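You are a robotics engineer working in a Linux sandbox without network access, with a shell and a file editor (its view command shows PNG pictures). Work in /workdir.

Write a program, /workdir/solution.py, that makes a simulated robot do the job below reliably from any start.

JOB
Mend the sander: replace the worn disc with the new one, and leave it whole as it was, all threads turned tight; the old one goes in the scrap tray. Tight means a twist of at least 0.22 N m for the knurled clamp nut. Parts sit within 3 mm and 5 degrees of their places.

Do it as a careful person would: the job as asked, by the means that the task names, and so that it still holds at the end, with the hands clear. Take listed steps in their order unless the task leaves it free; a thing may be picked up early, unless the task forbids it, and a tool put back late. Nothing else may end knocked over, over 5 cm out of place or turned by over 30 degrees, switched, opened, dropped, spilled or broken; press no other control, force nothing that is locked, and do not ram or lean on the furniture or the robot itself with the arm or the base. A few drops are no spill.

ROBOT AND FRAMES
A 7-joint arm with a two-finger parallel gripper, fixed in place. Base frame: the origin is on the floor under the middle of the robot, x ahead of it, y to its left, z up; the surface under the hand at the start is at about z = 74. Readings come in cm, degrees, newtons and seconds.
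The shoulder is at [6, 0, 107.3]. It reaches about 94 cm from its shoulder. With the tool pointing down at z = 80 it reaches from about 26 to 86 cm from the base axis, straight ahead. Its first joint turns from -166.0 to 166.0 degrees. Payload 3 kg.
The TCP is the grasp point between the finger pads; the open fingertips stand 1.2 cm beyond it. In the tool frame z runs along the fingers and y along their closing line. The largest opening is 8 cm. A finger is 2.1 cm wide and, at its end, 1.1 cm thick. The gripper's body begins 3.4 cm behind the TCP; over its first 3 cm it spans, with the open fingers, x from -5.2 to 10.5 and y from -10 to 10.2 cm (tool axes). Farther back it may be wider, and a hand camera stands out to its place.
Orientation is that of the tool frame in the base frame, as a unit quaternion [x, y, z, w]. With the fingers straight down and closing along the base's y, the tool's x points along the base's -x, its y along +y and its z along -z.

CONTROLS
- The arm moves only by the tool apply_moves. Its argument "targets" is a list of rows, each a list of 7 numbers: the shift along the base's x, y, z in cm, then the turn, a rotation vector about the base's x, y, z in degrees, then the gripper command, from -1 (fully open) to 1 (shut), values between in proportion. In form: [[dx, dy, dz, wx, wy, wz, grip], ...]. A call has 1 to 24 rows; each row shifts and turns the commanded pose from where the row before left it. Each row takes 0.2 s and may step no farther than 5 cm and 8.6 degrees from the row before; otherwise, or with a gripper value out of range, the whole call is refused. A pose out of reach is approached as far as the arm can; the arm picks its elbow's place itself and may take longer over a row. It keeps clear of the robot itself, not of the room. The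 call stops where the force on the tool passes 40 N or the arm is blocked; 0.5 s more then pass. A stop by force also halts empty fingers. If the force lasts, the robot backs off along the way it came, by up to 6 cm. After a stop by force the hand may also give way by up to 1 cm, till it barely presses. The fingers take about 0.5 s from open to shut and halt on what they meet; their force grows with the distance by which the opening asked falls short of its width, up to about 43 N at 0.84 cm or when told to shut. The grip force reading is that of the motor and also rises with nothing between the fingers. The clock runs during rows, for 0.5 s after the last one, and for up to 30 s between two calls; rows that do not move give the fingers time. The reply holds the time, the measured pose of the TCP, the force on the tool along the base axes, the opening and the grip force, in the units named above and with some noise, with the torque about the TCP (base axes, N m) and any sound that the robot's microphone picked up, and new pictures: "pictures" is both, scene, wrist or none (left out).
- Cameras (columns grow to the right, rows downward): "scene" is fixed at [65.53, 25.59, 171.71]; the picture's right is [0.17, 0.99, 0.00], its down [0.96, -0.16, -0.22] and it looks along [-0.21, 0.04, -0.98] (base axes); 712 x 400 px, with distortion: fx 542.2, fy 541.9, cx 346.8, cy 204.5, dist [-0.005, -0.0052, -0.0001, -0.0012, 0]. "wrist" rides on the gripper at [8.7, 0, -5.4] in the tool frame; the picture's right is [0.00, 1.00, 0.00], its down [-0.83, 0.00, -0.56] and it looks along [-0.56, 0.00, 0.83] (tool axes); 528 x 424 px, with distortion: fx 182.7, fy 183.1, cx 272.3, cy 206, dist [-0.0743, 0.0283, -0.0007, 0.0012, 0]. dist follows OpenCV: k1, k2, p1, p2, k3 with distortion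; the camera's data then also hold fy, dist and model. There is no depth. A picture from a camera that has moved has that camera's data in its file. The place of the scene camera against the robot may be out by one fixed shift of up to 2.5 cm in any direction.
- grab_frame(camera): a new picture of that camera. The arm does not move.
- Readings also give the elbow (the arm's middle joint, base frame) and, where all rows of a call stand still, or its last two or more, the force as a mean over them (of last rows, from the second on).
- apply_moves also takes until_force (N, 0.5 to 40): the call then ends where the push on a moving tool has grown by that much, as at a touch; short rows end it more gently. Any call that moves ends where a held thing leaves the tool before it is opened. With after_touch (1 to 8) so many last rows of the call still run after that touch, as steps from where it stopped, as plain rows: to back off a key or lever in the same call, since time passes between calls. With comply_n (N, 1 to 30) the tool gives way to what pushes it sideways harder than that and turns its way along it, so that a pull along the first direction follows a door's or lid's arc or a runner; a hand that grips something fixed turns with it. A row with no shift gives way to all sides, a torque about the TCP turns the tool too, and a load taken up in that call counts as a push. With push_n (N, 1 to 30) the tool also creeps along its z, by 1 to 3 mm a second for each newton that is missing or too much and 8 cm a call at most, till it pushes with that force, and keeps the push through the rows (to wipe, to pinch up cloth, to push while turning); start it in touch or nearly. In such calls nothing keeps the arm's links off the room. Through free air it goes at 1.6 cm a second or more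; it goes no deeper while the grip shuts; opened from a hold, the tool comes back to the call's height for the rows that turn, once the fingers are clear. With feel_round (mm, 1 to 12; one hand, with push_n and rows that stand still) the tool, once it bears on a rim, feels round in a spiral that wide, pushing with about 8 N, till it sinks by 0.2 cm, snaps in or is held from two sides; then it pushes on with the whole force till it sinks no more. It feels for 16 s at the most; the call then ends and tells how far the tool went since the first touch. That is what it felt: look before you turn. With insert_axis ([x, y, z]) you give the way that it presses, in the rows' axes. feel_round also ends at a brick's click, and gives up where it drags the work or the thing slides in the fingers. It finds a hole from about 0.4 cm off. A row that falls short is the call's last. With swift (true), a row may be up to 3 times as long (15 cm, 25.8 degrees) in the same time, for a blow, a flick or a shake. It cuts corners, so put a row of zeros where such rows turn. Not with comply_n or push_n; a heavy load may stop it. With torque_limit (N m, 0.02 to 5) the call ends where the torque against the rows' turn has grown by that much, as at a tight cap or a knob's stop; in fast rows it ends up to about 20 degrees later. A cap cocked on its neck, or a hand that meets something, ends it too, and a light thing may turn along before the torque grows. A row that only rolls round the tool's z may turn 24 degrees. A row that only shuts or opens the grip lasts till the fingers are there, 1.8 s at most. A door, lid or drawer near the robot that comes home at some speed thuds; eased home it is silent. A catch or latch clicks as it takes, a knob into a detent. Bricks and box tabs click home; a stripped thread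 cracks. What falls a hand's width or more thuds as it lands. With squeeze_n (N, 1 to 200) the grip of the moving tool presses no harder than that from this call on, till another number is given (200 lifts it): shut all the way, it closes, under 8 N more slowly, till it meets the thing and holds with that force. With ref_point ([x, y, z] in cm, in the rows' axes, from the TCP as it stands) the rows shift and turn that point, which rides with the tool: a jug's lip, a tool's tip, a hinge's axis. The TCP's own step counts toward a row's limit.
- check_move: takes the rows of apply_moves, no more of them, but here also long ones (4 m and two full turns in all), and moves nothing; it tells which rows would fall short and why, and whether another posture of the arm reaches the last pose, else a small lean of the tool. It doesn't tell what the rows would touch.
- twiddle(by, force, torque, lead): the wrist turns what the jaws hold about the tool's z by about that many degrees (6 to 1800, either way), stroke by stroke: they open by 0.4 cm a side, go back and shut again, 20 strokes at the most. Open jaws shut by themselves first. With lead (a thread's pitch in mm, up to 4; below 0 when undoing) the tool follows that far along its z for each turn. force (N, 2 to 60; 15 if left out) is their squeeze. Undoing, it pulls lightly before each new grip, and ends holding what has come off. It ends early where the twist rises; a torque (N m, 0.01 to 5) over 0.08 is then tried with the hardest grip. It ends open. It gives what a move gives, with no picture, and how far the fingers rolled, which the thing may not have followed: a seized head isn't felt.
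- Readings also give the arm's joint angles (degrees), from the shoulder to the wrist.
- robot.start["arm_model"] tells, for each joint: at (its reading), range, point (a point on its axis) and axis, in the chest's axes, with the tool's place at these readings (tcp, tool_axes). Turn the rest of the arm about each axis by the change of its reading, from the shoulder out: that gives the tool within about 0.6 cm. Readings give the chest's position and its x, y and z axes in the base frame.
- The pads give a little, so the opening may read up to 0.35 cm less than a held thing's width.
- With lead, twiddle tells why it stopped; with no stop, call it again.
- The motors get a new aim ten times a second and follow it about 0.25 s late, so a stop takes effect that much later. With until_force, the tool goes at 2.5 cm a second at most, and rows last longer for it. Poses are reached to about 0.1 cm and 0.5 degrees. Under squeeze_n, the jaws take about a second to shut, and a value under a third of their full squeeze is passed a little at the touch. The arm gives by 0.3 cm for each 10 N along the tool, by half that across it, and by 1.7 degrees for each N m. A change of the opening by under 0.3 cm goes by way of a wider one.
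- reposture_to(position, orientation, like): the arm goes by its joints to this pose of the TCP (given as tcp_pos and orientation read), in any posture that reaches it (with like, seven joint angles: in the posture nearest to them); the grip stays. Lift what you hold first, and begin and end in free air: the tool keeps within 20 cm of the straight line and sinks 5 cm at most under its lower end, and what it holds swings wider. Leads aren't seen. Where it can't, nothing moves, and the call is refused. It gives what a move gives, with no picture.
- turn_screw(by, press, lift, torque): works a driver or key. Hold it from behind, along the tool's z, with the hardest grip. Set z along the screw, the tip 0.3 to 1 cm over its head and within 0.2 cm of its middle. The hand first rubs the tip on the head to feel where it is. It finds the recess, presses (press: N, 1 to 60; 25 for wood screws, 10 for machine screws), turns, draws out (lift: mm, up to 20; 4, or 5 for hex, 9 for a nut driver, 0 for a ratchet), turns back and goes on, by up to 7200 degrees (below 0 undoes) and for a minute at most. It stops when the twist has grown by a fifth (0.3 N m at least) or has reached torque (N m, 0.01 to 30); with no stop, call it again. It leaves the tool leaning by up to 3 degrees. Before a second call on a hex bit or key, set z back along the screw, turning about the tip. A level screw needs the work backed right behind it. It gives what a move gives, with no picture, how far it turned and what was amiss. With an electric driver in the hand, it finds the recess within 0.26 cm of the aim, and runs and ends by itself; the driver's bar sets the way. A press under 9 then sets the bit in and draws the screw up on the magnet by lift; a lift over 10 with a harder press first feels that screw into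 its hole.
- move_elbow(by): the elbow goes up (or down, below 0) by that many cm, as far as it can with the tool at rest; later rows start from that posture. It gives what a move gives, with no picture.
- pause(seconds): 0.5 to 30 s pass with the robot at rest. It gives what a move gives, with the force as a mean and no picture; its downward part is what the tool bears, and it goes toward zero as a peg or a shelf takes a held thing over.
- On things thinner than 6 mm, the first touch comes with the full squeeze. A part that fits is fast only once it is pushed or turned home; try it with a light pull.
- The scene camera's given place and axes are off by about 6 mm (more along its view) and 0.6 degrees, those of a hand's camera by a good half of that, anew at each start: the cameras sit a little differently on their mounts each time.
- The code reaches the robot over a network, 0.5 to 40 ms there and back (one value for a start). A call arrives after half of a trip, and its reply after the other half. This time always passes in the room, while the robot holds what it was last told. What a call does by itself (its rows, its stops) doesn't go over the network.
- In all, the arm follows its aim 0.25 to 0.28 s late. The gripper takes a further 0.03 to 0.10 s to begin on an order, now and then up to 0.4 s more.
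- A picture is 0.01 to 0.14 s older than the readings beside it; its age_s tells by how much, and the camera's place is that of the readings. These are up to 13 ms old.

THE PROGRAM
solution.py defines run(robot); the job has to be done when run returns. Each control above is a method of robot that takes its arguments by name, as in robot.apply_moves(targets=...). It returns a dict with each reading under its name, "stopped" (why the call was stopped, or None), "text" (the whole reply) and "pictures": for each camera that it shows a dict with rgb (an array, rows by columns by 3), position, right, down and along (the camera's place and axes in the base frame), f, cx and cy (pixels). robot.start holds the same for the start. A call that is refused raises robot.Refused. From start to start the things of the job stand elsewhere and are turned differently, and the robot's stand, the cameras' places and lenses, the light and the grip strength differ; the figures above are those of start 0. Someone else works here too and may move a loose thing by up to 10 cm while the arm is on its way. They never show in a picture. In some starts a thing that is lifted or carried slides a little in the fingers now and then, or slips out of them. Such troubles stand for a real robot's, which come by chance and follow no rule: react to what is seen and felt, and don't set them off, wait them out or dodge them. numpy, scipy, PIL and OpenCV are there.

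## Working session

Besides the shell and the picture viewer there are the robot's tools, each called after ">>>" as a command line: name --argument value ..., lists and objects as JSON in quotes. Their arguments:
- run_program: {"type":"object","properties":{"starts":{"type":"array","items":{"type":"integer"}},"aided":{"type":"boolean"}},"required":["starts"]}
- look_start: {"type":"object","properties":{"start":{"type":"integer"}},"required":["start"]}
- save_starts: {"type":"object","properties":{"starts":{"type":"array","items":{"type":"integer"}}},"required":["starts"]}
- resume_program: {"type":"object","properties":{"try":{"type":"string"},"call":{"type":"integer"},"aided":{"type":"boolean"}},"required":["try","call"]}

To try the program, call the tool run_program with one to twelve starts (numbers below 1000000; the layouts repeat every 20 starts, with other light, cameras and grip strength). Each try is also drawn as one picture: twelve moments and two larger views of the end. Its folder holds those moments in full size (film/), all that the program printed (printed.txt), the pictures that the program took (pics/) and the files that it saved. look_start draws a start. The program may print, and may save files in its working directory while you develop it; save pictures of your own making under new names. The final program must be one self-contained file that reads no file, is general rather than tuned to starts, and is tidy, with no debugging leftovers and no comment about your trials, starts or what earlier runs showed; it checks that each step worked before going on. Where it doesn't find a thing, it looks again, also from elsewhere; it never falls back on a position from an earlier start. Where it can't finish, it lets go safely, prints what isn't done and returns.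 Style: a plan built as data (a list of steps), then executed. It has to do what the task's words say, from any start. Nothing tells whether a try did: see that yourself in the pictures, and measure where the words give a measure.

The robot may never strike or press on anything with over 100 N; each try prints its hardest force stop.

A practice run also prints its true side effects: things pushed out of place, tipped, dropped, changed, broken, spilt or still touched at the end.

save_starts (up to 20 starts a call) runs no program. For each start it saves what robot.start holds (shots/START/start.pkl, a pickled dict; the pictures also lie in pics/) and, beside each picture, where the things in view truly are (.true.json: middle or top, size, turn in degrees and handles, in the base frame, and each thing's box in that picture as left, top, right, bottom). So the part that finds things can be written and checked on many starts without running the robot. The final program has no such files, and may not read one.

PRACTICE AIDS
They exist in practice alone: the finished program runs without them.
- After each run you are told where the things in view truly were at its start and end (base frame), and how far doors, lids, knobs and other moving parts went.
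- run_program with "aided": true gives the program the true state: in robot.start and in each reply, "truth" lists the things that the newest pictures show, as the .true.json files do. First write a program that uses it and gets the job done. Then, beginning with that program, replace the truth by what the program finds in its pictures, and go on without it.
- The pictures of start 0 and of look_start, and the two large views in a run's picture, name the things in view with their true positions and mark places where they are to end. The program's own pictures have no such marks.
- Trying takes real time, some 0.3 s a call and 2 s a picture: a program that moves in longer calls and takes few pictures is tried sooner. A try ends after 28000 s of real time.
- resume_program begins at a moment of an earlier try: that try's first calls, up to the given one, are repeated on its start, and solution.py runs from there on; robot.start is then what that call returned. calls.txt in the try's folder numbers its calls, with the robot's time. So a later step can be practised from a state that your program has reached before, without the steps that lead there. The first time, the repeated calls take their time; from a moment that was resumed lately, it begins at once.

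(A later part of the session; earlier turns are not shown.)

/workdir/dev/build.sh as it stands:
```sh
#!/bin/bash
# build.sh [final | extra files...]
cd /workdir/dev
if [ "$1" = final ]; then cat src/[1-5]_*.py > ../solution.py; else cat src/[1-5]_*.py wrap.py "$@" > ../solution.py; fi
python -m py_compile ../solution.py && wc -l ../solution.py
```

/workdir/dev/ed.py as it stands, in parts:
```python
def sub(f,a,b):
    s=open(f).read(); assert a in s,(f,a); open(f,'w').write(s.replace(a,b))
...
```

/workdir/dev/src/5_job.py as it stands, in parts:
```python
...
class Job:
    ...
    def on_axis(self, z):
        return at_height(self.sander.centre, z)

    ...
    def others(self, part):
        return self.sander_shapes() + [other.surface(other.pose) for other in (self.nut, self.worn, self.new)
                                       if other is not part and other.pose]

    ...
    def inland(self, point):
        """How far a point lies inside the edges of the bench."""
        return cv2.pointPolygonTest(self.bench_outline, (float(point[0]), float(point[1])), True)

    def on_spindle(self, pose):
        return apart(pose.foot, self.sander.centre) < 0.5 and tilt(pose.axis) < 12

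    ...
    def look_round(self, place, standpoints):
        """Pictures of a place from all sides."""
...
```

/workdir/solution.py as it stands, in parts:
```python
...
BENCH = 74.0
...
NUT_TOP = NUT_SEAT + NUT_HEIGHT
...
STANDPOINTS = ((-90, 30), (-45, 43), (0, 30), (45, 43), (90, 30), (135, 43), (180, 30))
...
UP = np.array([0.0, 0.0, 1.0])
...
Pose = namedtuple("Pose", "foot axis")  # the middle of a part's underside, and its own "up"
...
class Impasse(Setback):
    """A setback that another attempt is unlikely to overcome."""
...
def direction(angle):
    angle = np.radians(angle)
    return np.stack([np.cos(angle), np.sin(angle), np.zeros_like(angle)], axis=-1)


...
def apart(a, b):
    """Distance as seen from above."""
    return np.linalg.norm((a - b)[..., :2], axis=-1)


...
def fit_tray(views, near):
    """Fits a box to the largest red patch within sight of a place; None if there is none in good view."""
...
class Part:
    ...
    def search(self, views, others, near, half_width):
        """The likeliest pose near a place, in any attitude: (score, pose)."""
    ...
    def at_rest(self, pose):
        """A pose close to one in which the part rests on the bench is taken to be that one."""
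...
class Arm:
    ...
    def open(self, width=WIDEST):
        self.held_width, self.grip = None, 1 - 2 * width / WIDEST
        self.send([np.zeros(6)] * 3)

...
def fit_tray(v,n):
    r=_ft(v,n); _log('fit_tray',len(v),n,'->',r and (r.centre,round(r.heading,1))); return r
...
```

```bash
cd /workdir; cat dev/src/5_job.py
```

```text
# ---------------------------------------------------------------- the job

Load = namedtuple("Load", "part pose square")  # the pose is in the tool's frame


class Job:
    def __init__(self, robot):
        self.arm = Arm(robot)
        self.survey = self.sander = self.tray = self.bare_bench = self.bench_outline = self.load = None
        self.random = np.random.default_rng(0)  # to vary a choice from one attempt to the next
        self.nut = Nut()
        self.worn = Disc("worn disc", label_colour="brown", rim_colour="brown")
        self.new = Disc("new disc", label_colour="green", rim_colour="dark")

    # ------------------------------------------------------------ what stands where

    def on_axis(self, z):
        return at_height(self.sander.centre, z)

    def sander_shapes(self):
        """The sander's dark parts, each as points of a convex body."""
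        foot, heading = self.on_axis(BENCH), self.sander.heading
        return [cylinder(Pose(foot, UP), BODY_RADIUS, np.arange(1.0, 8.1)),
                cylinder(Pose(foot, UP), 2.6, (SEAT - BENCH,), 12),
                cylinder(Pose(foot + 4.5 * UP, direction(heading)), 1.0, np.arange(3.5, 7.6), 6),
                cylinder(Pose(foot + 8.0 * UP, direction(heading - 90)), 0.8, np.arange(3.0, 6.1), 6)]

    def others(self, part):
        return self.sander_shapes() + [other.surface(other.pose) for other in (self.nut, self.worn, self.new)
                                       if other is not part and other.pose]

    def obstacles(self, part):
        side = 2 * BASE_HALF_WIDTH
        return np.concatenate(self.others(part) + [
            np.linspace(self.on_axis(SEAT), self.on_axis(SPINDLE_TIP), 5), rectangle(self.sander, side, side, BASE_TOP, 12),
            *(rectangle(self.tray, TRAY_WIDTH, TRAY_LENGTH, z, 16) for z in np.arange(TRAY_RIM, BENCH, -1.5))])

    def inland(self, point):
        """How far a point lies inside the edges of the bench."""
        return cv2.pointPolygonTest(self.bench_outline, (float(point[0]), float(point[1])), True)

    def on_spindle(self, pose):
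        return apart(pose.foot, self.sander.centre) < 0.5 and tilt(pose.axis) < 12

    def in_tray(self, part):
        points = part.surface(part.pose)
        return outside(points, self.tray, TRAY_WIDTH, TRAY_LENGTH).max() < 0.8 and points[:, 2].max() < TRAY_RIM + 0.5

    # ------------------------------------------------------------ looking

    def rise(self, z=TRAVEL):
        """Draws the hand back along its fingers, gently at first, and then up to a height."""
        arm = self.arm
        attitude, way = arm.attitude, z - arm.position[2]
        if way < 0.5:
            return
        backwards = attitude.backwards()
        goal = arm.position + min(way, 8.0) * backwards
        if all(arm.feel(min(z - arm.position[2], 3.0) * backwards, force=15, step=0.4) for _ in range(4)):
            raise Setback("the hand is caught on something")
        if tilt(backwards) > 5:
            arm.approach(goal, attitude, step=2.5)
        arm.move(arm.within_reach(at_height(goal, z), backwards), attitude, step=2.5)

    def stand_clear(self):
        self.rise()
        self.arm.unwind()

    def look_round(self, place, standpoints):
        """Pictures of a place from all sides."""
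        arm, views = self.arm, []
        height, outward = TRAVEL + 5.4 - np.clip(place[2], BENCH + 3, NUT_TOP), arm.outward(place)
        for turn, slant in sorted(standpoints, reverse=bool(arm.attitude.yaw > outward + 45)):
            short = (height * np.tan(np.radians(slant)) - 8.7) * direction(outward + turn)
            self.stand_clear()
            arm.approach(arm.within_reach(at_height(place, TRAVEL) - short), upright(outward + turn))
            views.append(arm.view())
        return views

    def overview(self, place):
        self.stand_clear()
        outward = self.arm.outward(place)
        self.arm.move(self.arm.within_reach(at_height(place, TRAVEL + 11) - 6 * direction(outward)), upright(outward))
        return self.arm.view()

    def locate(self, part):
        """Looks for a part where it was last seen, then all over the bench round the sander."""
        rings = [self.on_axis(BENCH) + radius * direction(self.sander.heading + np.arange(0, 360, 60)) for radius in (18, 38)]
        places = [place for ring in rings for place in sorted(ring, key=lambda point: apart(point, part.last_seen))
                  if self.inland(place) > -3]
        for place in [part.last_seen, self.on_axis(NUT_TOP), *places]:
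            for _ in range(2):
                views = self.look_round(place, STANDPOINTS)
                score, pose = part.search(views, self.others(part), place, 18)
                middle = pose.foot + part.middle * pose.axis
                score *= self.inland(middle) > -6
                if score < part.glimpse_score or np.linalg.norm(middle - place) < 6:
                    break
                place = middle
            if score >= part.least_score:
                self.tray = fit_tray(views, self.tray.centre) or self.tray
                return part.place(Pose(self.on_axis(pose.foot[2]), UP) if self.on_spindle(pose) else part.at_rest(pose))
        raise Impasse(f"the {part.name} is not to be seen")

    def look_again(self, part):
        view = self.arm.view()
        pose = part.confirm(view, self.others(part))
        if pose is None:
            part.pose = None
            raise Setback(f"the {part.name} is not where it was")
        if not self.on_spindle(part.pose):
            part.place(pose)
        return view

    # ------------------------------------------------------------ picking up and laying down

    def best_grasp(self, part):
        """Of the ways to grip a part as it lies, the one with room to spare and the least lean."""
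        foot, axis = part.pose
        obstacles = self.obstacles(part)
        obstacles = obstacles[np.linalg.norm(np.cross(obstacles - foot, axis), axis=1) > 1.0]
        leans = [(pitch, roll) for pitch in np.arange(PITCH_RANGE[0], 49, 8) for roll in np.arange(-24, 25, 8)]
        lowest = TRAY_RIM - 3.1 if self.in_tray(part) else BENCH  # keeps the hand's body above the rim
        best, best_merit = None, -np.inf
        for attitude in (Attitude(yaw, *lean) for yaw in self.arm.yaws(foot, 10) for lean in leans):
            axes = attitude.rotation().as_matrix()
            backwards = -axes[:, 2]
            grasp = part.grasp(attitude, axes[:, 1], backwards)
            if grasp is None or not all(self.arm.reaches(grasp.position + way * backwards, backwards) for way in (0, 14)):
                continue
            grasp.position[2] = max(grasp.position[2], lowest)
            body, fingers = clearance(grasp.position, axes, grasp.opening, obstacles)
            merit = (min(body, 2.5) + 3 * min(fingers, 0.25) - grasp.misfit / 8 - np.sqrt(tilt(backwards)) / 2.5
                     - abs(attitude.yaw - self.arm.outward(foot) - np.mean(YAW_RANGE)) / 300)
            if body > 0.2 and fingers > -0.2 and merit > best_merit:
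                best, best_merit = grasp, merit
        if best is None:
            part.pose = None
            raise Impasse(f"the {part.name} lies so that the hand cannot grip it")
        return best

    def turning_path(self, disc):
        """The poses by which to turn a disc over, from the side with the most room."""
        arm, obstacles, centre = self.arm, self.obstacles(disc), at_height(disc.pose.foot, BENCH)
        nearer = centre - direction(arm.outward(centre)) * max(apart(centre, arm.shoulder) - 70, 0)
        best, best_merit = None, -np.inf
        for yaw, side in ((yaw, side) for yaw in arm.yaws(centre, 10) for side in (-1, 1)):
            ahead = direction(yaw + side * 90)
            path = [(place + way * ahead + height * UP, Attitude(yaw, 0.0, side * roll))
                    for place, stage in ((centre, SCOOPING), (nearer, TIPPING)) for way, height, roll in stage]
            hand = min(min(clearance(point + 0.3 * UP, way.rotation().as_matrix(), WIDEST, obstacles)) for point, way in path)
            room = min(apart(obstacles, place + 3 * ahead).min() for place in (centre, nearer)) - DISC_RADIUS
            reach = min(arm.slack(point, way.backwards()) for point, way in path)
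            merit = min(room, 2) + min(reach, 8) / 4 + min(self.inland(centre + 8 * ahead), 8) / 4 + self.random.random()
            if hand > 0.3 and merit > best_merit and all(arm.reaches(point, way.backwards()) for point, way in path):
                best, best_merit = path, merit
        disc.pose = None
        if best is None:
            raise Impasse(f"there is no room to turn the {disc.name} over")
        return best

    def turn_over(self, disc):
        """Rights a disc that lies on its hub: one finger lifts its rim up to the other, and the hand rolls it over."""
        arm, path = self.arm, self.turning_path(disc)
        beside, attitude = path[0]
        self.stand_clear()
        arm.grip = -1.0
        arm.move(at_height(beside, TRAVEL), attitude)
        arm.move(beside + 3.5 * UP, attitude, step=2.5)
        arm.feel(-4.1 * UP, force=3)
        error = (arm.position[2] + 0.1 - beside[2]) * UP
        if error[2] > 0.5:
            raise Setback(f"the fingers met something beside the {disc.name}")
        for index, (point, attitude) in enumerate(path):
            if index == len(SCOOPING):
                arm.shut(PLATE_THICKNESS)
            if arm.send(arm.rows_to(point + error, attitude, 0.5) + [np.zeros(6)], until_force=8):
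                raise Setback(f"the {disc.name} does not give way")
        arm.open()

    def pick_up(self, part):
        """Grips a part, looking twice more on the way to it in case it has been moved."""
        arm = self.arm
        if part.pose is None:
            self.locate(part)
        if part is not self.nut and tilt(part.pose.axis) > UPSIDE_DOWN:
            self.turn_over(part)
            self.locate(part)
        if part is self.nut and self.on_spindle(part.pose):
            return self.unscrew()
        grasp = self.best_grasp(part)
        offset, backwards = grasp.position - part.pose.foot, grasp.attitude.backwards()
        self.stand_clear()
        arm.grip = 1 - 2 * grasp.opening / WIDEST
        above = grasp.position + min(10.0, max(TRAVEL - grasp.position[2], 7.0)) * backwards
        arm.move(at_height(above, max(above[2], TRAVEL)), grasp.attitude)
        views = [self.look_again(part)]
        arm.move(part.pose.foot + offset + 6.0 * backwards, grasp.attitude, step=3.0)
        views.append(self.look_again(part))
        level = tilt(part.pose.axis) == 0
        if level and not self.on_spindle(part.pose):
            part.place(Pose(fit_circles(views, part.pose.foot, part.circles())[0], UP))
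        pose, part.pose = part.pose, None
        goal = pose.foot + offset
        arm.move(goal + 4.0 * backwards, grasp.attitude)
        if not arm.feel(goal + 0.2 * backwards - arm.position, force=4, step=0.4):
            arm.settle(goal, grasp.attitude)
        elif np.linalg.norm(goal - arm.position) < 1.2:
            arm.feel(0.25 * backwards, force=8)
            level = False
        else:
            raise Setback(f"the fingers met something above the {part.name}")
        arm.shut(grasp.width)
        self.take_load(part, pose, square=level and tilt(backwards) < 1)

    def take_load(self, part, pose, square):
        in_tool = self.arm.rotation.inv().apply([pose.foot - self.arm.position, pose.axis])
        self.load, part.pose = Load(part, Pose(*in_tool), square), None

    def carried(self, attitude):
        """For the held part at an attitude: its middle from the TCP, and how far it hangs below the TCP."""
        part, pose = self.load.part, Pose(*attitude.rotation().apply(self.load.pose))
        return pose.foot + part.middle * pose.axis, -part.surface(pose)[:, 2].min()

    def carry_to(self, place, attitude):
        """Lifts the held part clear of the spindle and brings its middle over a place."""
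        hang = max(max(self.carried(way)[1], body_depth(way.rotation().as_matrix()))
                   for way in (self.arm.attitude, upright(0), attitude))
        z = SPINDLE_TIP + 2.0 + hang
        self.rise(z)
        self.arm.move(at_height(place - self.carried(attitude)[0], z), attitude, step=2.5)

    def lay_down(self, place, yaw, floor, rim):
        """Lowers the held part until it touches the floor or the hand is down at the rim, and lets go."""
        arm, (part, pose, _) = self.arm, self.load
        attitude = righted(pose.axis, yaw)
        middle, hang = self.carried(attitude)
        hand_limit = rim + body_depth(attitude.rotation().as_matrix())
        self.carry_to(place, attitude)
        arm.move(at_height(place - middle, max(max(floor + 3.5, rim + 0.5) + hang, hand_limit + 1)), attitude, step=2.5)
        lowest = max(floor + hang - 0.8, hand_limit)
        touched = arm.feel((lowest - arm.position[2]) * UP, force=3)
        if arm.position[2] > max(floor + hang, hand_limit) + MOST_SLIDE or not (touched or lowest == hand_limit):
            self.bare_bench = [spot for spot in self.bare_bench if apart(spot[0], place) > 9]
            raise Setback(f"the place for the {part.name} is not free")
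        part.place(Pose(at_height(arm.position + middle, floor), UP))
        if attitude != upright(yaw):
            part.pose = None
        self.load = None
        arm.open(part.opening)
        self.rise()

    def map_bare_bench(self, views):
        """Notes, for places round the sander, how far the bench is bare and unbroken about them."""
        places = grid(self.on_axis(BENCH), 40, 0.5)
        slopes = [np.hypot(*np.gradient(np.log(view.sample(view.light, places, np.nan) + 0.05))) for view in views]
        bare = np.sum([slope < 0.03 for slope in slopes], axis=0) > np.sum([slope >= 0.03 for slope in slopes], axis=0)
        room = cv2.distanceTransform(bare.astype(np.uint8), cv2.DIST_L2, 5) * 0.5
        labels = cv2.connectedComponents((room > 1.5).astype(np.uint8))[1]
        room[~np.isin(labels, labels[outside(places, self.sander, 2 * BASE_HALF_WIDTH, 2 * BASE_HALF_WIDTH) < 4])] = 0
        self.bench_outline = cv2.convexHull(places[room > 1.5][:, :2].astype(np.float32))
        self.bare_bench = list(zip(places[::4, ::4].reshape(-1, 3), room[::4, ::4].ravel()))

    def free_spot(self):
        """A bare patch for the held part, in easy reach, far from the edges and with room for the hand: (place, yaw)."""
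        arm, (part, pose, _) = self.arm, self.load
        obstacles = self.obstacles(part)
        leaning = righted(pose.axis, 0) != upright(0)
        best, best_merit = None, -np.inf
        for place, room in self.bare_bench:
            distance = apart(place, self.sander.centre)
            room = min(room, apart(obstacles, place).min()) - part.radius
            if room < 1.0 or distance > 30 or arm.slack(place + 2 * UP) < 3 or apart(place, arm.shoulder) < 32:
                continue
            margin = min(self.inland(place), arm.slack(place + 2 * UP) + 12, 25)
            for yaw in arm.yaws(place, 20):
                attitude = righted(pose.axis, yaw)
                position = place + self.carried(attitude)[1] * UP
                ways = [attitude, Attitude(yaw, PITCH_RANGE[0], 0.0)] if leaning else [attitude]
                body = min(clearance(position + UP, way.rotation().as_matrix(), WIDEST, obstacles)[0] for way in ways)
                merit = min(room, 7) + min(body, 3) + (margin - distance) / 2.5 - abs(yaw - arm.attitude.yaw) / 200
                if body > 1.5 and merit > best_merit and all(arm.reaches(position + back * way.backwards(), way.backwards())
                                                             for way in ways for back in (0, 10)):
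                    best, best_merit = (place, yaw), merit
        if best is None:
            raise Setback("there is no free spot on the bench")
        return best

    def yaw_at_tray(self):
        lowest = self.arm.outward(self.tray.centre) - 45
        return lowest + (self.tray.heading + 90 - lowest) % 180

    def put_away(self):
        """Lays the held part down: the worn disc in the tray, any other on the bench."""
        if self.load.part is not self.worn:
            return self.lay_down(*self.free_spot(), floor=BENCH, rim=BENCH)
        self.carry_to(self.tray.centre, righted(self.load.pose.axis, self.yaw_at_tray()))
        tray = fit_tray([self.arm.view()], self.tray.centre)
        if tray and apart(tray.centre, self.tray.centre) > 2:
            self.tray = tray
        self.lay_down(self.tray.centre, self.yaw_at_tray(), floor=TRAY_FLOOR, rim=TRAY_RIM + 1.0)
        self.worn.pose = None

    def grip_squarely(self, part):
        """Ends holding a part upright and in the middle of the fingers, laying it aside first if need be."""
        for _ in range(6):
            self.pick_up(part)
            if self.load.square:
                return
            self.put_away()
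        raise Setback(f"the {part.name} cannot be gripped squarely")

    def make_safe(self):
        """Empties the hand, without dropping anything, and lifts it clear."""
        arm = self.arm
        try:
            if self.load and arm.held_width:
                self.put_away()
        except (Setback, arm.robot.Refused):
            if self.load and arm.held_width:
                arm.feel((BENCH - arm.position[2]) * UP, force=3, step=0.4)
        finally:
            if self.load:
                self.load.part.last_seen, self.load.part.fallen = arm.position, True
            self.load = None
            arm.open(min(WIDEST, max(arm.reading["grip_width"] + 1.5, 3.0)))
            self.stand_clear()

    # ------------------------------------------------------------ the nut on its thread

    def touch_nut(self):
        """The height of the top of the nut on the spindle, felt with shut fingers."""
        arm = self.arm
        attitude = upright(np.clip(arm.attitude.yaw, *arm.yaws(self.sander.centre, 20)[[1, -2]]))
        if arm.held_width:
            arm.open(self.nut.opening)
        self.rise(NUT_TOP + FINGERTIP + 2.0)
        arm.move(self.on_axis(arm.position[2]), attitude)
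        arm.grip = 1.0
        arm.move(self.on_axis(NUT_TOP + FINGERTIP + 2.0), attitude, step=1.0)
        if not arm.feel(-3.5 * UP, force=2, step=0.1):
            self.nut.pose = None
            raise Setback("the nut is not to be felt on the spindle")
        top = arm.position[2] - FINGERTIP
        arm.move(arm.position + 1.5 * UP, attitude)
        return top

    def grip_on_spindle(self, top, turn):
        """Grips the nut, given the height of its top, with the wrist turned that far from the outward direction."""
        arm, goal = self.arm, self.on_axis(top - NUT_HEIGHT + NUT_GRIP_ON_SPINDLE)
        attitude = upright(arm.outward(goal) + turn)
        arm.open(self.nut.opening)
        if arm.position[2] > goal[2] + 0.5:
            arm.move(self.on_axis(arm.position[2]), attitude)
        arm.move(goal, attitude, step=1.0)
        arm.settle(goal, attitude, tolerance=0.08)
        arm.shut(self.nut.grip_width)

    def thread_holds(self):
        """Tries the gripped nut with a light pull."""
        return self.arm.feel(0.6 * UP, force=5)

    def unscrew(self):
        """Undoes the nut half a turn at a time until it comes away in the hand."""
        arm, top = self.arm, self.touch_nut()
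        for _ in range(24):
            self.grip_on_spindle(top, -45)
            if arm.screw(180, 20, torque_limit=1.0):
                raise Setback("the nut does not turn")
            top = min(top + LEAD / 2, SPINDLE_TIP + NUT_HEIGHT)
            if not self.thread_holds():
                return self.take_load(self.nut, Pose(arm.position - NUT_GRIP_ON_SPINDLE * UP, UP), square=True)
        raise Setback("the nut does not come off")

    def start_thread(self):
        """Sets the held nut on the spindle's tip and turns it until the thread has it."""
        arm = self.arm
        attitude = upright(arm.outward(self.sander.centre) + 135)
        self.carry_to(self.sander.centre, attitude)
        for _ in range(3):
            arm.move(self.on_axis(SPINDLE_TIP + self.nut.grip_height + 1.5), attitude)
            arm.settle(self.on_axis(arm.position[2]), attitude)
            if not arm.feel(-2.4 * UP, force=3, step=0.1):
                raise Setback("the nut missed the spindle")
            arm.screw(-180, 12, torque_limit=SNUG)
            if self.thread_holds():
                self.load = None
                return self.nut.place(Pose(self.on_axis(SPINDLE_TIP), UP))
        raise Setback("the thread does not take the nut")

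    def run_down(self, top):
        """Turns the nut on half a turn at a time until it resists."""
        for _ in range(24):
            self.grip_on_spindle(max(top, NUT_TOP), 135)
            if self.arm.screw(-180, 8, torque_limit=SNUG):
                return
            top -= LEAD / 2

    # ------------------------------------------------------------ the steps

    def find_the_sander(self):
        arm = self.arm
        for sweep in (None, 0, 40, 80, 40, 0, -40, -80):
            if sweep is not None:
                arm.move(at_height(arm.shoulder + 45 * direction(float(sweep)), TRAVEL + 19), upright(sweep))
            for camera in ("scene", "wrist"):
                score, place = match_rings(arm.view(camera), SANDER_PATTERN, arm.shoulder + [20, 0, 0], 80)
                if score < 0.3:
                    continue
                view = self.overview(place)
                score, place = match_rings(view, SANDER_PATTERN, place, 10)
                if score >= 0.3:
                    self.sander, self.survey = Fixture(place, 0.0), view
                    return
        raise Impasse("the sander is not to be seen")

    def measure_the_sander(self):
        """Finds the spindle's axis and height, and with them the hand camera's true place."""
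        arm = self.arm
        views = self.look_round(self.on_axis(NUT_TOP), STANDPOINTS[::2])
        matches = [match_rings(view, SANDER_PATTERN, self.sander.centre, 5) for view in views]
        if min(score for score, _ in matches) < 0.2:
            raise Setback("the sander does not show from all sides")
        self.sander = Fixture(np.mean([place for _, place in matches], axis=0), 0.0)
        arm.datum += self.touch_nut() - NUT_TOP
        views.append(self.survey)
        for view in views:
            view.datum = arm.datum
            view.remount(np.zeros(6))
        centre, arm.mount = fit_circles(views, self.sander.centre, SANDER_CIRCLES, calibrate=True)
        self.sander = Fixture(centre, sander_heading(views, centre))
        self.map_bare_bench(views)
        for turn in (45, -45):
            # The fixed nut draws the closing fingers on to its axis.
            self.grip_on_spindle(NUT_TOP, turn)
            closing = direction(arm.attitude.yaw + 90)
            centre = centre + closing * (closing @ (arm.position - centre))
        self.sander = Fixture(centre, self.sander.heading)
        self.nut.place(Pose(self.on_axis(NUT_SEAT), UP))
        self.worn.place(Pose(self.on_axis(SEAT), UP))
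        arm.open(self.nut.opening)

    def find_tray_and_disc(self):
        sides = self.sander.centre + 22 * direction(self.sander.heading + np.array([0, 180, 90, -90]))
        for side in [None, *sides]:
            view = self.survey if side is None else self.overview(side)
            self.tray = self.tray or fit_tray([view], self.sander.centre)
            score, place = match_rings(view, NEW_DISC_PATTERN, self.sander.centre, 45)
            if score > 0.5:
                self.new.place(Pose(at_height(place, BENCH), UP))
            if self.tray and self.new.pose:
                return
        raise Impasse("the new disc is not to be seen" if self.tray else "the scrap tray is not to be seen")

    def take_off_the_nut(self):
        self.pick_up(self.nut)
        self.put_away()

    def scrap_the_worn_disc(self):
        """Should the disc fall into the tray, it is taken up and set down again, provided that its hub is on top."""
        if self.worn.pose is None:
            self.locate(self.worn)
        if not self.in_tray(self.worn) or (self.worn.fallen and tilt(self.worn.pose.axis) < UPSIDE_DOWN):
            self.worn.fallen = False
            self.pick_up(self.worn)
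            self.put_away()
            self.locate(self.worn)
        if not self.in_tray(self.worn):
            raise Setback("the worn disc does not lie in the tray")

    def fit_the_new_disc(self):
        arm = self.arm
        self.grip_squarely(self.new)
        attitude = upright(np.clip(arm.attitude.yaw, *arm.yaws(self.sander.centre, 20)[[1, -2]]))
        self.carry_to(self.sander.centre, attitude)
        arm.settle(self.on_axis(arm.position[2]), attitude)
        seated = SEAT + self.new.grip_height
        arm.feel((seated - 0.6 - arm.position[2]) * UP, force=5, step=0.2)
        if arm.position[2] > seated + 0.3:
            arm.send([np.zeros(6)] * 6, push_n=8, feel_round=3)
        if arm.position[2] > seated + MOST_SLIDE:
            raise Setback("the new disc does not go over the spindle")
        self.load = None
        self.new.place(Pose(self.on_axis(SEAT), UP))
        arm.open()
        self.rise()
        centre, _ = fit_circles([self.look_again(self.new)], self.new.pose.foot, self.new.circles())
        if apart(centre, self.sander.centre) > 0.3:
            self.new.pose = None
            raise Setback("the new disc does not sit on its flange")

    def screw_on_the_nut(self):
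        self.grip_squarely(self.nut)
        self.start_thread()
        top = self.touch_nut()
        while top > NUT_TOP + 0.15:
            self.run_down(top)
            before, top = top, self.touch_nut()
            if top > before - LEAD / 2:
                raise Setback("the nut stopped before it was down on the disc")
        self.nut.place(Pose(self.on_axis(NUT_SEAT), UP))

    def tighten_the_nut(self):
        """Turns in small steps until the nut has twice withstood the twist with the hand at rest."""
        arm = self.arm
        idle, proofs = arm.twist(), 0
        self.grip_on_spindle(NUT_TOP, 160)
        for _ in range(150):
            if arm.screw(-1.5, 1.5):
                break
            proofs += arm.reading["ft_torque"][2] - idle >= TIGHT and arm.twist() - idle >= TIGHT
            if proofs == 2:
                return arm.open(self.nut.opening)
        raise Setback("the nut is not tight yet")

    def withdraw(self):
        score, _ = match_rings(self.overview(self.sander.centre), MENDED_PATTERN, self.sander.centre, 1)
        if score < 0.15:
            raise Setback("the new disc and the nut are not to be seen on the sander")


PLAN = [
    ("find the sander", Job.find_the_sander),
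    ("measure the sander", Job.measure_the_sander),
    ("find the scrap tray and the new disc", Job.find_tray_and_disc),
    ("take off the clamp nut and lay it on the bench", Job.take_off_the_nut),
    ("put the worn disc into the scrap tray", Job.scrap_the_worn_disc),
    ("fit the new disc", Job.fit_the_new_disc),
    ("screw the clamp nut on", Job.screw_on_the_nut),
    ("tighten the clamp nut", Job.tighten_the_nut),
    ("take the hand away and look the sander over", Job.withdraw),
]


def perform(job, title, action):
    """Tries one step until it has worked; tells whether it has."""
    attempts = ATTEMPTS
    while attempts > 0:
        try:
            action(job)
            return True
        except (Setback, job.arm.robot.Refused) as setback:
            print(f"While trying to {title}: {setback}.")
            attempts -= 4 if isinstance(setback, Impasse) else 1
        try:
            job.make_safe()
        except (Setback, job.arm.robot.Refused) as setback:
            print(f"While freeing the hand: {setback}.")
    return False


def run(robot):
    job = Job(robot)
    for index, (title, action) in enumerate(PLAN):
        if not perform(job, title, action):
            print("Not done: " + "; ".join(title for title, _ in PLAN[index:]) + ".")
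            return
    print("Done: the new disc is on, the nut is tight and the worn disc is in the scrap tray.")
```

```bash
cd /workdir/dev && cp -r src src_bak_042 && cd src && cat ../ed.py && python - <<'EOF'
exec(open('../ed.py').read())
a='''    def locate(self, part):
        """Looks for a part where it was last seen, then all over the bench round the sander."""
        rings = [self.on_axis(BENCH) + radius * direction(self.sander.heading + np.arange(0, 360, 60)) for radius in (18, 38)]
        places = [place for ring in rings for place in sorted(ring, key=lambda point: apart(point, part.last_seen))
                  if self.inland(place) > -3]
        for place in [part.last_seen, self.on_axis(NUT_TOP), *places]:
            for _ in range(2):
                views = self.look_round(place, STANDPOINTS)
                score, pose = part.search(views, self.others(part), place, 18)
                middle = pose.foot + part.middle * pose.axis
                score *= self.inland(middle) > -6
                if score < part.glimpse_score or np.linalg.norm(middle - place) < 6:
                    break
                place = middle
            if score >= part.least_score:
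                self.tray = fit_tray(views, self.tray.centre) or self.tray
                return part.place(Pose(self.on_axis(pose.foot[2]), UP) if self.on_spindle(pose) else part.at_rest(pose))
        raise Impasse(f"the {part.name} is not to be seen")
'''
b='''    def sight(self, part, place):
        views = self.look_round(place, STANDPOINTS)
        score, pose = part.search(views, self.others(part), place, 18)
        middle = pose.foot + part.middle * pose.axis
        return Sighting(score * (self.inland(middle) > -6), pose, middle, views)

    def locate(self, part):
        """Looks for a part where it was last seen, then all over the bench round the sander.

        What is seen off to one side is looked at again, and has to show in the same place.
        """
        rings = [self.on_axis(BENCH) + radius * direction(self.sander.heading + np.arange(0, 360, 60)) for radius in (18, 38)]
        places = [place for ring in rings for place in sorted(ring, key=lambda point: apart(point, part.last_seen))
                  if self.inland(place) > -3]
        for place in [part.last_seen, self.on_axis(NUT_TOP), *places]:
            found = self.sight(part, place)
            if found.score >= part.glimpse_score and np.linalg.norm(found.middle - place) >= 6:
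                again = self.sight(part, found.middle)
                if again.score >= part.least_score or np.linalg.norm(again.middle - found.middle) > 1.5:
                    found = again
            if found.score >= part.least_score:
                self.tray, pose = fit_tray(found.views, self.tray.centre) or self.tray, found.pose
                return part.place(Pose(self.on_axis(pose.foot[2]), UP) if self.on_spindle(pose) else part.at_rest(pose))
        raise Impasse(f"the {part.name} is not to be seen")
'''
sub('5_job.py',a,b)
sub('5_job.py','''Load = namedtuple("Load", "part pose square")  # the pose is in the tool's frame
''','''Load = namedtuple("Load", "part pose square")  # the pose is in the tool's frame
Sighting = namedtuple("Sighting", "score pose middle views")
''')
EOF
cd /workdir && dev/build.sh final && rm -rf __pycache__ && python -m pyflakes solution.py; grep -n "open(\|pickle\|truth\|import" solution.py | grep -v "arm.open\|def open"; awk '{ if (length($0)>130) print FILENAME": "FNR": "length($0) }' solution.py; md5sum solution.py
```

```text
def sub(f,a,b):
    s=open(f).read(); assert a in s,(f,a); open(f,'w').write(s.replace(a,b))
def between(f,a,b,new):
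    s=open(f).read(); i=s.index(a); j=s.index(b,i) if b else len(s); open(f,'w').write(s[:i]+new+s[j:])
1298 ../solution.py
7:from collections import namedtuple
9:import cv2
10:import numpy as np
11:from scipy.ndimage import gaussian_filter1d
12:from scipy.optimize import least_squares, minimize
13:from scipy.spatial.transform import Rotation
solution.py: 578: 132
dee48cd63deaaa9d8625d06de8e09f0c  solution.py
python3.13: No module named pyflakes
```

>>> run_program --starts '[60,61,62,63,64,65,66,67,68,69,70,71]'

```text
start 60: the program ran to its end; ended at 656 s after 402 calls; force stops 0; side effects: none; picture: runs/043_start60/film.png
truly, at the start (base frame, cm): new disc middle [48.7, 47.2, 75.4], turned -78.0 degrees; knurled clamp nut middle [55.9, 36.1, 87.1], turned -45.0 degrees; worn disc middle [55.9, 36.1, 84.8], turned -45.0 degrees; scrap tray top [69.3, 21.2, 74.4], turned -45.0 degrees
truly, at the end (base frame, cm): new disc middle [55.9, 36.0, 84.8], turned -80.0 degrees; knurled clamp nut middle [55.9, 36.1, 87.1], turned 62.0 degrees; worn disc middle [69.5, 21.4, 75.8], turned -81.0 degrees; scrap tray top [69.3, 21.2, 74.4], turned -45.0 degrees; scrap tray middle [69.3, 21.2, 77.0], turned -45.0 degrees
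Done: the new disc is on, the nut is tight and the worn disc is in the scrap tray.

start 61: the program ran to its end; ended at 643 s after 328 calls; force stops 0; side effects: none; picture: runs/043_start61/film.png
truly, at the start (base frame, cm): new disc middle [52.7, 65.9, 75.4], turned 55.0 degrees; knurled clamp nut middle [52.3, 46.7, 87.1], turned -45.0 degrees; worn disc middle [52.3, 46.7, 84.8], turned -45.0 degrees; scrap tray top [65.8, 31.8, 74.4], turned -45.0 degrees
truly, at the end (base frame, cm): new disc middle [52.3, 46.7, 84.8], turned 58.0 degrees; knurled clamp nut middle [52.3, 46.7, 87.1], turned 124.0 degrees; worn disc middle [66.0, 31.7, 75.8], turned -92.0 degrees; scrap tray top [65.8, 31.8, 74.4], turned -45.0 degrees; scrap tray middle [65.8, 31.8, 77.0], turned -45.0 degrees
Done: the new disc is on, the nut is tight and the worn disc is in the scrap tray.

start 62: the program ran to its end; ended at 663 s after 385 calls; force stops 0; side effects: none; picture: runs/043_start62/film.png
truly, at the start (base frame, cm): new disc middle [33.9, 50.3, 75.4], turned -169.0 degrees; knurled clamp nut middle [48.8, 43.1, 87.1], turned -45.0 degrees; worn disc middle [48.8, 43.1, 84.8], turned -45.0 degrees; scrap tray top [62.2, 28.3, 74.4], turned -45.0 degrees; scrap tray middle [62.2, 28.3, 77.0], turned -45.0 degrees
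truly, at the end (base frame, cm): new disc middle [48.8, 43.1, 84.8], turned -169.0 degrees; knurled clamp nut middle [48.8, 43.1, 87.1], turned 153.0 degrees; worn disc middle [62.7, 28.4, 75.8], turned -91.0 degrees; scrap tray top [62.2, 28.3, 74.4], turned -45.0 degrees; scrap tray middle [62.2, 28.3, 77.0], turned -45.0 degrees
While trying to fit the new disc: the fingers did not close on it squarely.
Done: the new disc is on, the nut is tight and the worn disc is in the scrap tray.

start 63: the program ran to its end; ended at 626 s after 347 calls; force stops 0; side effects: none; picture: runs/043_start63/film.png
truly, at the start (base frame, cm): new disc middle [38.6, 40.4, 75.4], turned 37.0 degrees; knurled clamp nut middle [48.8, 29.0, 87.1], turned -45.0 degrees; worn disc middle [48.8, 29.0, 84.8], turned -45.0 degrees; scrap tray top [62.2, 14.2, 74.4], turned -45.0 degrees
truly, at the end (base frame, cm): new disc middle [48.7, 29.0, 84.8], turned 37.0 degrees; knurled clamp nut middle [48.8, 29.0, 87.1], turned 153.0 degrees; worn disc middle [62.5, 13.9, 75.8], turned -79.0 degrees; scrap tray top [62.2, 14.2, 74.4], turned -45.0 degrees; scrap tray middle [62.2, 14.2, 77.0], turned -45.0 degrees
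Done: the new disc is on, the nut is tight and the worn disc is in the scrap tray.

start 64: the program ran to its end; ended at 640 s after 325 calls; force stops 0; side effects: none; picture: runs/043_start64/film.png
truly, at the start (base frame, cm): new disc middle [19.0, 46.7, 75.4], turned -130.0 degrees; knurled clamp nut middle [38.2, 39.6, 87.1], turned -45.0 degrees; worn disc middle [38.2, 39.6, 84.8], turned -45.0 degrees; scrap tray top [51.6, 24.7, 74.4], turned -45.0 degrees; scrap tray middle [51.6, 24.7, 77.0], turned -45.0 degrees
truly, at the end (base frame, cm): new disc middle [38.2, 39.6, 84.8], turned -129.0 degrees; knurled clamp nut middle [38.2, 39.6, 87.1], turned -158.0 degrees; worn disc middle [51.8, 24.8, 75.8], turned -97.0 degrees; scrap tray top [51.6, 24.7, 74.4], turned -45.0 degrees; scrap tray middle [51.6, 24.7, 77.0], turned -45.0 degrees
While trying to screw the clamp nut on: the clamp nut is not where it was.
Done: the new disc is on, the nut is tight and the worn disc is in the scrap tray.

start 65: the program ran to its end; ended at 578 s after 294 calls; force stops 0; side effects: none; picture: runs/043_start65/film.png
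truly, at the start (base frame, cm): new disc middle [41.2, 59.4, 75.4], turned -133.0 degrees; knurled clamp nut middle [52.3, 39.6, 87.1], turned -45.0 degrees; worn disc middle [52.3, 39.6, 84.8], turned -45.0 degrees; scrap tray top [65.8, 24.8, 74.4], turned -45.0 degrees
truly, at the end (base frame, cm): new disc middle [52.3, 39.7, 84.8], turned -133.0 degrees; knurled clamp nut middle [52.3, 39.6, 87.1], turned 163.0 degrees; worn disc middle [66.0, 24.5, 75.8], turned -87.0 degrees; scrap tray top [65.8, 24.8, 74.4], turned -45.0 degrees; scrap tray middle [65.8, 24.8, 77.0], turned -45.0 degrees
Done: the new disc is on, the nut is tight and the worn disc is in the scrap tray.

start 66: the program ran to its end; ended at 574 s after 294 calls; force stops 0; side effects: none; picture: runs/043_start66/film.png
truly, at the start (base frame, cm): new disc middle [47.7, 48.0, 75.4], turned -28.0 degrees; knurled clamp nut middle [55.9, 36.1, 87.1], turned -45.0 degrees; worn disc middle [55.9, 36.1, 84.8], turned -45.0 degrees; scrap tray top [69.3, 21.2, 74.4], turned -45.0 degrees
truly, at the end (base frame, cm): new disc middle [55.8, 36.0, 84.8], turned -28.0 degrees; knurled clamp nut middle [55.9, 36.1, 87.1], turned 167.0 degrees; worn disc middle [69.9, 21.2, 75.8], turned -82.0 degrees; scrap tray top [69.3, 21.2, 74.4], turned -45.0 degrees; scrap tray middle [69.3, 21.2, 77.0], turned -45.0 degrees
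Done: the new disc is on, the nut is tight and the worn disc is in the scrap tray.

start 67: the program ran to its end; ended at 670 s after 379 calls; force stops 0; side effects: none; picture: runs/043_start67/film.png
truly, at the start (base frame, cm): new disc middle [41.6, 59.5, 75.4], turned -2.0 degrees; knurled clamp nut middle [48.8, 43.1, 87.1], turned -45.0 degrees; worn disc middle [48.8, 43.1, 84.8], turned -45.0 degrees; scrap tray top [62.2, 28.3, 74.4], turned -45.0 degrees
truly, at the end (base frame, cm): new disc middle [48.8, 43.2, 84.8], turned -2.0 degrees; knurled clamp nut middle [48.8, 43.1, 87.1], turned 107.0 degrees; worn disc middle [62.5, 28.0, 75.8], turned -91.0 degrees; scrap tray top [62.2, 28.3, 74.4], turned -45.0 degrees; scrap tray middle [62.2, 28.3, 77.0], turned -45.0 degrees
While trying to screw the clamp nut on: the fingers did not close on it squarely.
Done: the new disc is on, the nut is tight and the worn disc is in the scrap tray.

start 68: the program ran to its end; ended at 665 s after 378 calls; force stops 0; side effects: none; picture: runs/043_start68/film.png
truly, at the start (base frame, cm): new disc middle [34.3, 37.5, 75.4], turned 35.0 degrees; knurled clamp nut middle [48.8, 29.0, 87.1], turned -45.0 degrees; worn disc middle [48.8, 29.0, 84.8], turned -45.0 degrees; scrap tray top [62.2, 14.1, 74.4], turned -45.0 degrees
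truly, at the end (base frame, cm): new disc middle [48.7, 29.0, 84.8], turned 39.0 degrees; knurled clamp nut middle [48.8, 29.0, 87.1], turned 154.0 degrees; worn disc middle [62.5, 14.1, 75.8], turned -81.0 degrees; scrap tray top [62.2, 14.1, 74.4], turned -45.0 degrees; scrap tray middle [62.2, 14.1, 77.0], turned -45.0 degrees
While trying to fit the new disc: the fingers did not close on it squarely.
Done: the new disc is on, the nut is tight and the worn disc is in the scrap tray.

start 69: the program ran to its end; ended at 760 s after 495 calls; force stops 0; side effects: none; picture: runs/043_start69/film.png
truly, at the start (base frame, cm): new disc middle [38.8, 53.9, 75.4], turned 169.0 degrees; knurled clamp nut middle [45.2, 39.6, 87.1], turned -45.0 degrees; worn disc middle [45.2, 39.6, 84.8], turned -45.0 degrees; scrap tray top [58.7, 24.8, 74.4], turned -45.0 degrees; scrap tray middle [58.7, 24.8, 77.0], turned -45.0 degrees; blue plug middle [76.7, -10.9, 74.7], turned 44.0 degrees; red plug middle [83.1, -7.4, 74.7], turned 44.0 degrees
truly, at the end (base frame, cm): new disc middle [45.3, 39.6, 84.8], turned 169.0 degrees; knurled clamp nut middle [45.2, 39.6, 87.1], turned 131.0 degrees; worn disc middle [59.1, 24.4, 75.8], turned -91.0 degrees; scrap tray top [58.7, 24.8, 74.4], turned -45.0 degrees; scrap tray middle [58.7, 24.8, 77.0], turned -45.0 degrees
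While trying to fit the new disc: the new disc is not where it was.
Done: the new disc is on, the nut is tight and the worn disc is in the scrap tray.

start 70: the program ran to its end; ended at 685 s after 401 calls; force stops 0; side effects: none; picture: runs/043_start70/film.png
truly, at the start (base frame, cm): new disc middle [35.7, 60.5, 75.4], turned 157.0 degrees; knurled clamp nut middle [45.3, 46.7, 87.1], turned -45.0 degrees; worn disc middle [45.3, 46.7, 84.8], turned -45.0 degrees; scrap tray top [58.7, 31.8, 74.4], turned -45.0 degrees; scrap tray middle [58.7, 31.8, 77.0], turned -45.0 degrees
truly, at the end (base frame, cm): new disc middle [45.3, 46.6, 84.8], turned 158.0 degrees; knurled clamp nut middle [45.3, 46.7, 87.1], turned 165.0 degrees; worn disc middle [58.9, 31.6, 75.8], turned -95.0 degrees; scrap tray top [58.7, 31.8, 74.4], turned -45.0 degrees; scrap tray middle [58.7, 31.8, 77.0], turned -45.0 degrees
Done: the new disc is on, the nut is tight and the worn disc is in the scrap tray.

start 71: the program ran to its end; ended at 613 s after 342 calls; force stops 1, the hardest at 40 N; side effects: none; picture: runs/043_start71/film.png
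truly, at the start (base frame, cm): new disc middle [35.7, 51.8, 75.4], turned -40.0 degrees; knurled clamp nut middle [45.3, 32.5, 87.1], turned -45.0 degrees; worn disc middle [45.3, 32.5, 84.8], turned -45.0 degrees; scrap tray top [58.7, 17.7, 74.4], turned -45.0 degrees; scrap tray middle [58.7, 17.7, 77.0], turned -45.0 degrees
truly, at the end (base frame, cm): new disc middle [45.2, 32.5, 84.8], turned -39.0 degrees; knurled clamp nut middle [45.3, 32.5, 87.1], turned 148.0 degrees; worn disc middle [59.0, 17.5, 75.8], turned -87.0 degrees; scrap tray top [58.7, 17.7, 74.4], turned -45.0 degrees; scrap tray middle [58.7, 17.7, 77.0], turned -45.0 degrees
Done: the new disc is on, the nut is tight and the worn disc is in the scrap tray.
```

```bash
cd /workdir/runs; ls 043_start71 043_start71/film | head -40; head -c 1500 043_start71/calls.txt; echo; grep -n -i "stop" 043_start71/calls.txt | head -40
```

```text
043_start71:
calls.txt
film
film.png
pics
printed.txt
solution.py

043_start71/film:
00_0s.png
01_18s.png
02_53s.png
03_76s.png
04_99s.png
05_144s.png
06_183s.png
07_257s.png
08_320s.png
09_406s.png
10_564s.png
11_613s.png
1 0.0 s grab_frame
2 2.8 s apply_moves
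3 2.8 s grab_frame
4 6.0 s apply_moves
5 6.0 s grab_frame
6 9.2 s apply_moves
7 9.2 s grab_frame
8 12.4 s apply_moves
9 12.4 s grab_frame
10 15.6 s apply_moves
11 15.7 s grab_frame
12 16.8 s apply_moves
13 18.0 s apply_moves
14 23.1 s apply_moves
15 24.1 s apply_moves
16 25.8 s apply_moves
17 29.8 s apply_moves
18 31.1 s apply_moves
19 32.3 s apply_moves
20 33.6 s apply_moves
21 35.0 s apply_moves
22 38.2 s apply_moves
23 39.3 s apply_moves
24 40.7 s apply_moves
25 42.0 s apply_moves
26 44.6 s apply_moves
27 45.5 s apply_moves
28 46.5 s apply_moves
29 48.0 s apply_moves
30 52.8 s apply_moves
31 53.8 s apply_moves
32 55.1 s apply_moves
33 56.1 s apply_moves
34 57.6 s apply_moves
35 58.8 s apply_moves
36 60.1 s apply_moves
37 62.7 s apply_moves
38 64.0 s apply_moves
39 65.4 s apply_moves
40 70.7 s apply_moves
41 72.1 s apply_moves
42 74.7 s apply_moves
43 75.8 s apply_moves
44 77.1 s apply_moves
45 82.5 s apply_moves
46 83.9 s apply_moves
47 86.4 s apply_moves
48 87.5 s apply_moves
49 88.9 s apply_moves
50 94.2 s apply_moves
51 95.6 s apply_moves
52 98.1 s apply_moves
53 99.4 s apply_moves
54 100.7 s apply_moves
55 106.1 s apply_moves
56 107.4 s apply_moves
57 110.0 s apply_moves
58 111.2 s apply_moves
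59 112.5 s apply_moves
60 117.9 s apply_moves
61 119.0 s apply_moves
62 120.4 s apply_moves
63 123.0 s apply_moves
64 124.0 s apply_moves
65 125.4 s apply_moves
66 130.7 s apply_moves
67 131.9 s apply_moves
68 133.2 s apply_moves
69 135.8 s 
```

View /workdir/runs/043_start71/film.png

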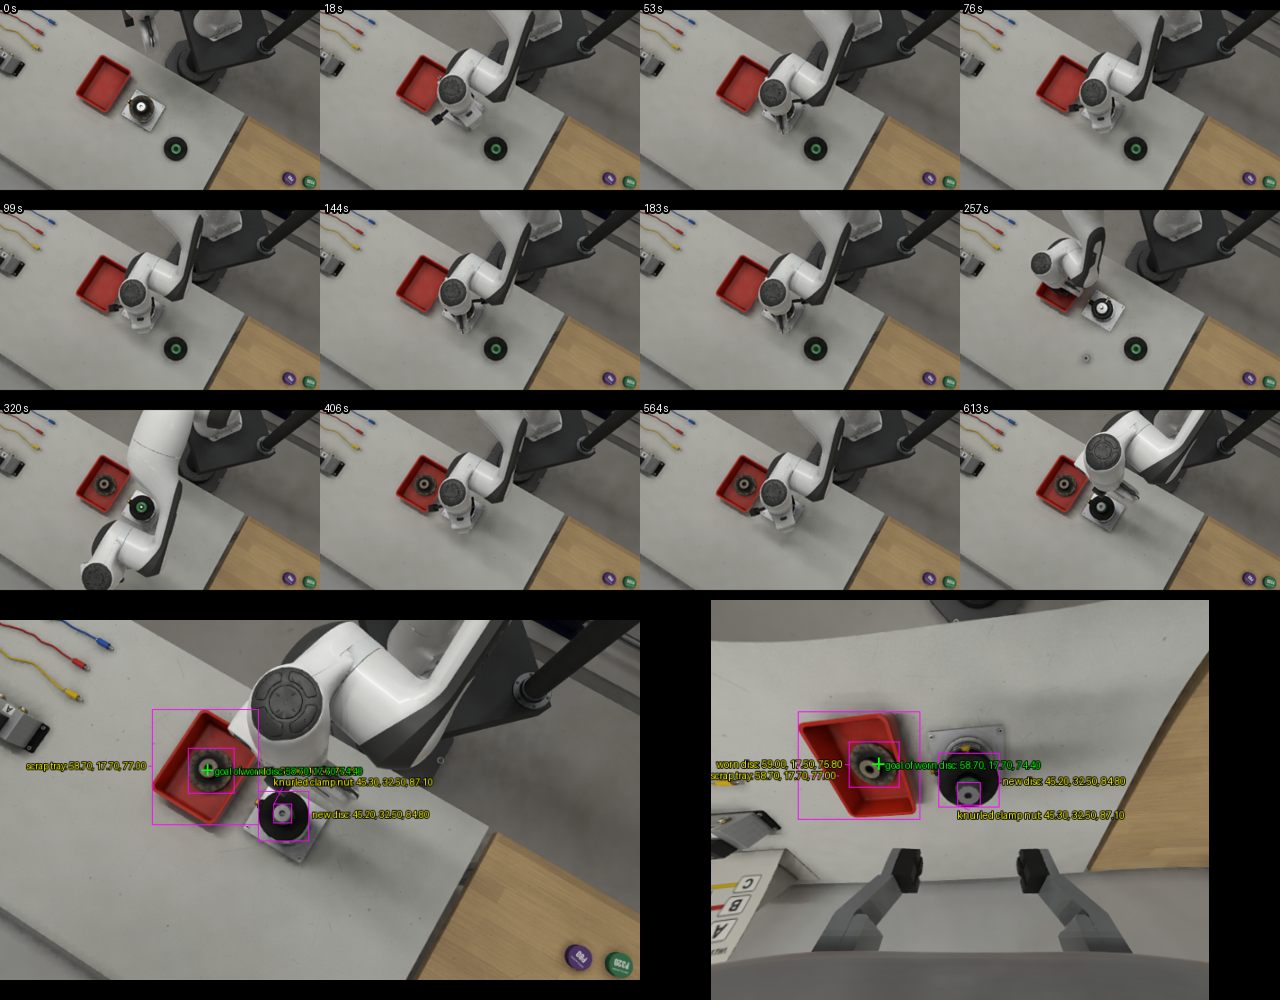

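```bash
cd /workdir; cp solution.py dev/final_043.py; cat dev/wrap.py; cat dev/lg.sh; dev/build.sh
```

```text
# ======== dev wrapper ========
import pickle,sys,traceback,time,os,random as _random
np.set_printoptions(precision=2,suppress=True,linewidth=200)
_LOG=[];_SHOTS=[];_T={};_S={'depth':0,'job':None,'searches':[]}
def _log(*a): _LOG.append('  '*_S['depth']+' '.join(str(x) for x in a))
class _Proxy:
    def __init__(s,r): s.r=r; s.start=r.start; s.Refused=r.Refused; s.last=r.start; s.drop=None; s.n=0
    def upd(s,l):
        s.n+=1
        if 'joint angles' in l: _S['j']=np.maximum(_S.get('j',0),np.abs(l['joint angles']))
        for t in l.get('truth',[]): _T[t['name'][:4]]=t
    def apply_moves(s,targets,**k):
        if s.drop is not None and targets[0][6]==1 and 'until_force' not in k and 'torque_limit' not in k:
            p=np.array(s.last['tcp_pos']); rows=np.array(targets); q=p+np.cumsum(rows[:,:3],axis=0)
            hit=[i for i in range(len(q)) if s.drop(q[i])]
            if hit:
                i=hit[0]; s.drop=None; rows[i:,6]=-.35; rows=rows[:i+2].tolist()+[[0,0,1.5,0,0,0,-.35]]*3+[[0]*6+[1]]*3
                s.r.apply_moves(targets=rows[:24]); l=s.r.apply_moves(targets=[[0]*6+[1]]*3); _log('DROP at',q[i],l['tcp_pos']); s.last=l; s.upd(l); return l
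        l=s.r.apply_moves(targets=targets,**k); s.last=l; s.upd(l)
        if l['stopped'] or 'heard' in l['text']: _log('#%d'%s.n,'t',l['clock'],l['tcp_pos'],'w',l['grip_width'],'F',l['force'],'T',l['ft_torque'][2],(l['stopped'] or '')[:50],[x for x in l['text'].split('\n') if 'heard' in x])
        return l
    def grab_frame(s,camera):
        l=s.r.grab_frame(camera=camera); s.upd(l)
        _SHOTS.append(dict(cam=camera,pic=l['pictures'][camera],tcp=s.last['tcp_pos'],quat=s.last['orientation'],truth=l.get('truth',[]),n=s.n)); return l
    def reposture_to(s,**k):
        a=s.last['joint angles']; l=s.r.reposture_to(**k); s.last=l; s.upd(l); _log('REPOSTURE',a,'->',l['joint angles'],l['stopped'],'t',l['clock']); return l
    def __getattr__(s,k): return getattr(s.r,k)
def _fmt(x):
    if isinstance(x,Part): return x.name
    if isinstance(x,Pose): return 'Pose(%s tilt %.0f az %.0f)'%(x.foot,tilt(x.axis),bearing(x.axis))
    if isinstance(x,tuple): return '('+','.join(_fmt(y) for y in x)+')'
    if isinstance(x,(View,list)): return '.'
    if isinstance(x,(float,np.floating)): return '%.2f'%x
    return str(x)
def _truth(name):
    t=_T.get({'clamp nut':'knur'}.get(name,name[:4])); return 'TRUE %s tilt %s'%(t['centre'],t['tilt']) if t and 'centre' in t else ''
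def _wrap(cls,name):
    f=getattr(cls,name)
    def g(s,*a,**k):
        i=len(_LOG); _log(name,*map(_fmt,a),'#%d t %.0f'%(_S['px'].n,_S['px'].last['clock'])); _S['depth']+=1
        if name=='search':
            j=_S['job']; _S['searches'].append(dict(part=s.name,shots=list(range(len(_SHOTS)-len(a[0]),len(_SHOTS))),others=a[1],near=a[2],mount=j.arm.mount,datum=j.arm.datum,sander=tuple(j.sander),tray=tuple(j.tray),truth=dict(_T)))
        if name=='carry_to' and 'HOOK' in globals(): HOOK(s,*a)
        try:
            r=f(s,*a,**k)
            if r is not None: _LOG[i]+=' -> '+_fmt(r)
            if name in('search','confirm'):
                q=r[1] if name=='search' else r
                _LOG[i]+=' centre %s '%(q and q.foot+q.axis*s.height/2)+_truth(s.name)
            if name=='take_load': _LOG[i]+=' w %.2f f %.0f '%(s.arm.held_width,s.arm.reading['grasp_force'])+_truth(a[0].name)
            return r
        except Setback as e: _LOG[i]+=' !! %s'%e; raise
        finally: _S['depth']-=1
    setattr(cls,name,g)
for _n in 'turn_over locate best_grasp pick_up take_load carry_to lay_down free_spot make_safe touch_nut unscrew start_thread'.split(): _wrap(Job,_n)
for _n in('search','confirm'): _wrap(Part,_n)
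_wrap(Arm,'twist'); _wrap(Job,'turning_path')
_ft=fit_tray
def fit_tray(v,n):
    r=_ft(v,n); _log('fit_tray',len(v),n,'->',r and (r.centre,round(r.heading,1))); return r
_perform=perform
def perform(job,title,action):
    _S['job']=job; _log('==',title,'#%d'%_S['px'].n); r=_perform(job,title,action)
    _log('max joints',_S.pop('j',None))
    if 'tray and' in title: _log('sander',job.sander,'tray',job.tray,'mount',job.arm.mount,'datum',job.arm.datum,_truth('worn'))
    return r
_run=run
def run(robot):
    _S['px']=_Proxy(robot)
    try: _run(_S['px'])
    except Exception as e: _log(traceback.format_exc()); print('CRASH',repr(e))
    finally:
        open('log.txt','w').write('\n'.join(_LOG)+'\n')
        pickle.dump(dict(shots=_SHOTS,searches=_S['searches']),open('rec.pkl','wb'))
#!/bin/bash
# short log view
for d in "$@"; do echo "=== $d"; grep -E 'DROP|REPOST|search|best_grasp|!!|take_load|turn_over|^sander|Trace|Error' runs/$d/log.txt | sed -E 's/^ +//; s/ \. \. / /; s/clamp nut/nut/; s/ t [0-9]+//; s/Pose\(\[[^]]*\] /(/' | cut -c1-150; done
1374 ../solution.py
```

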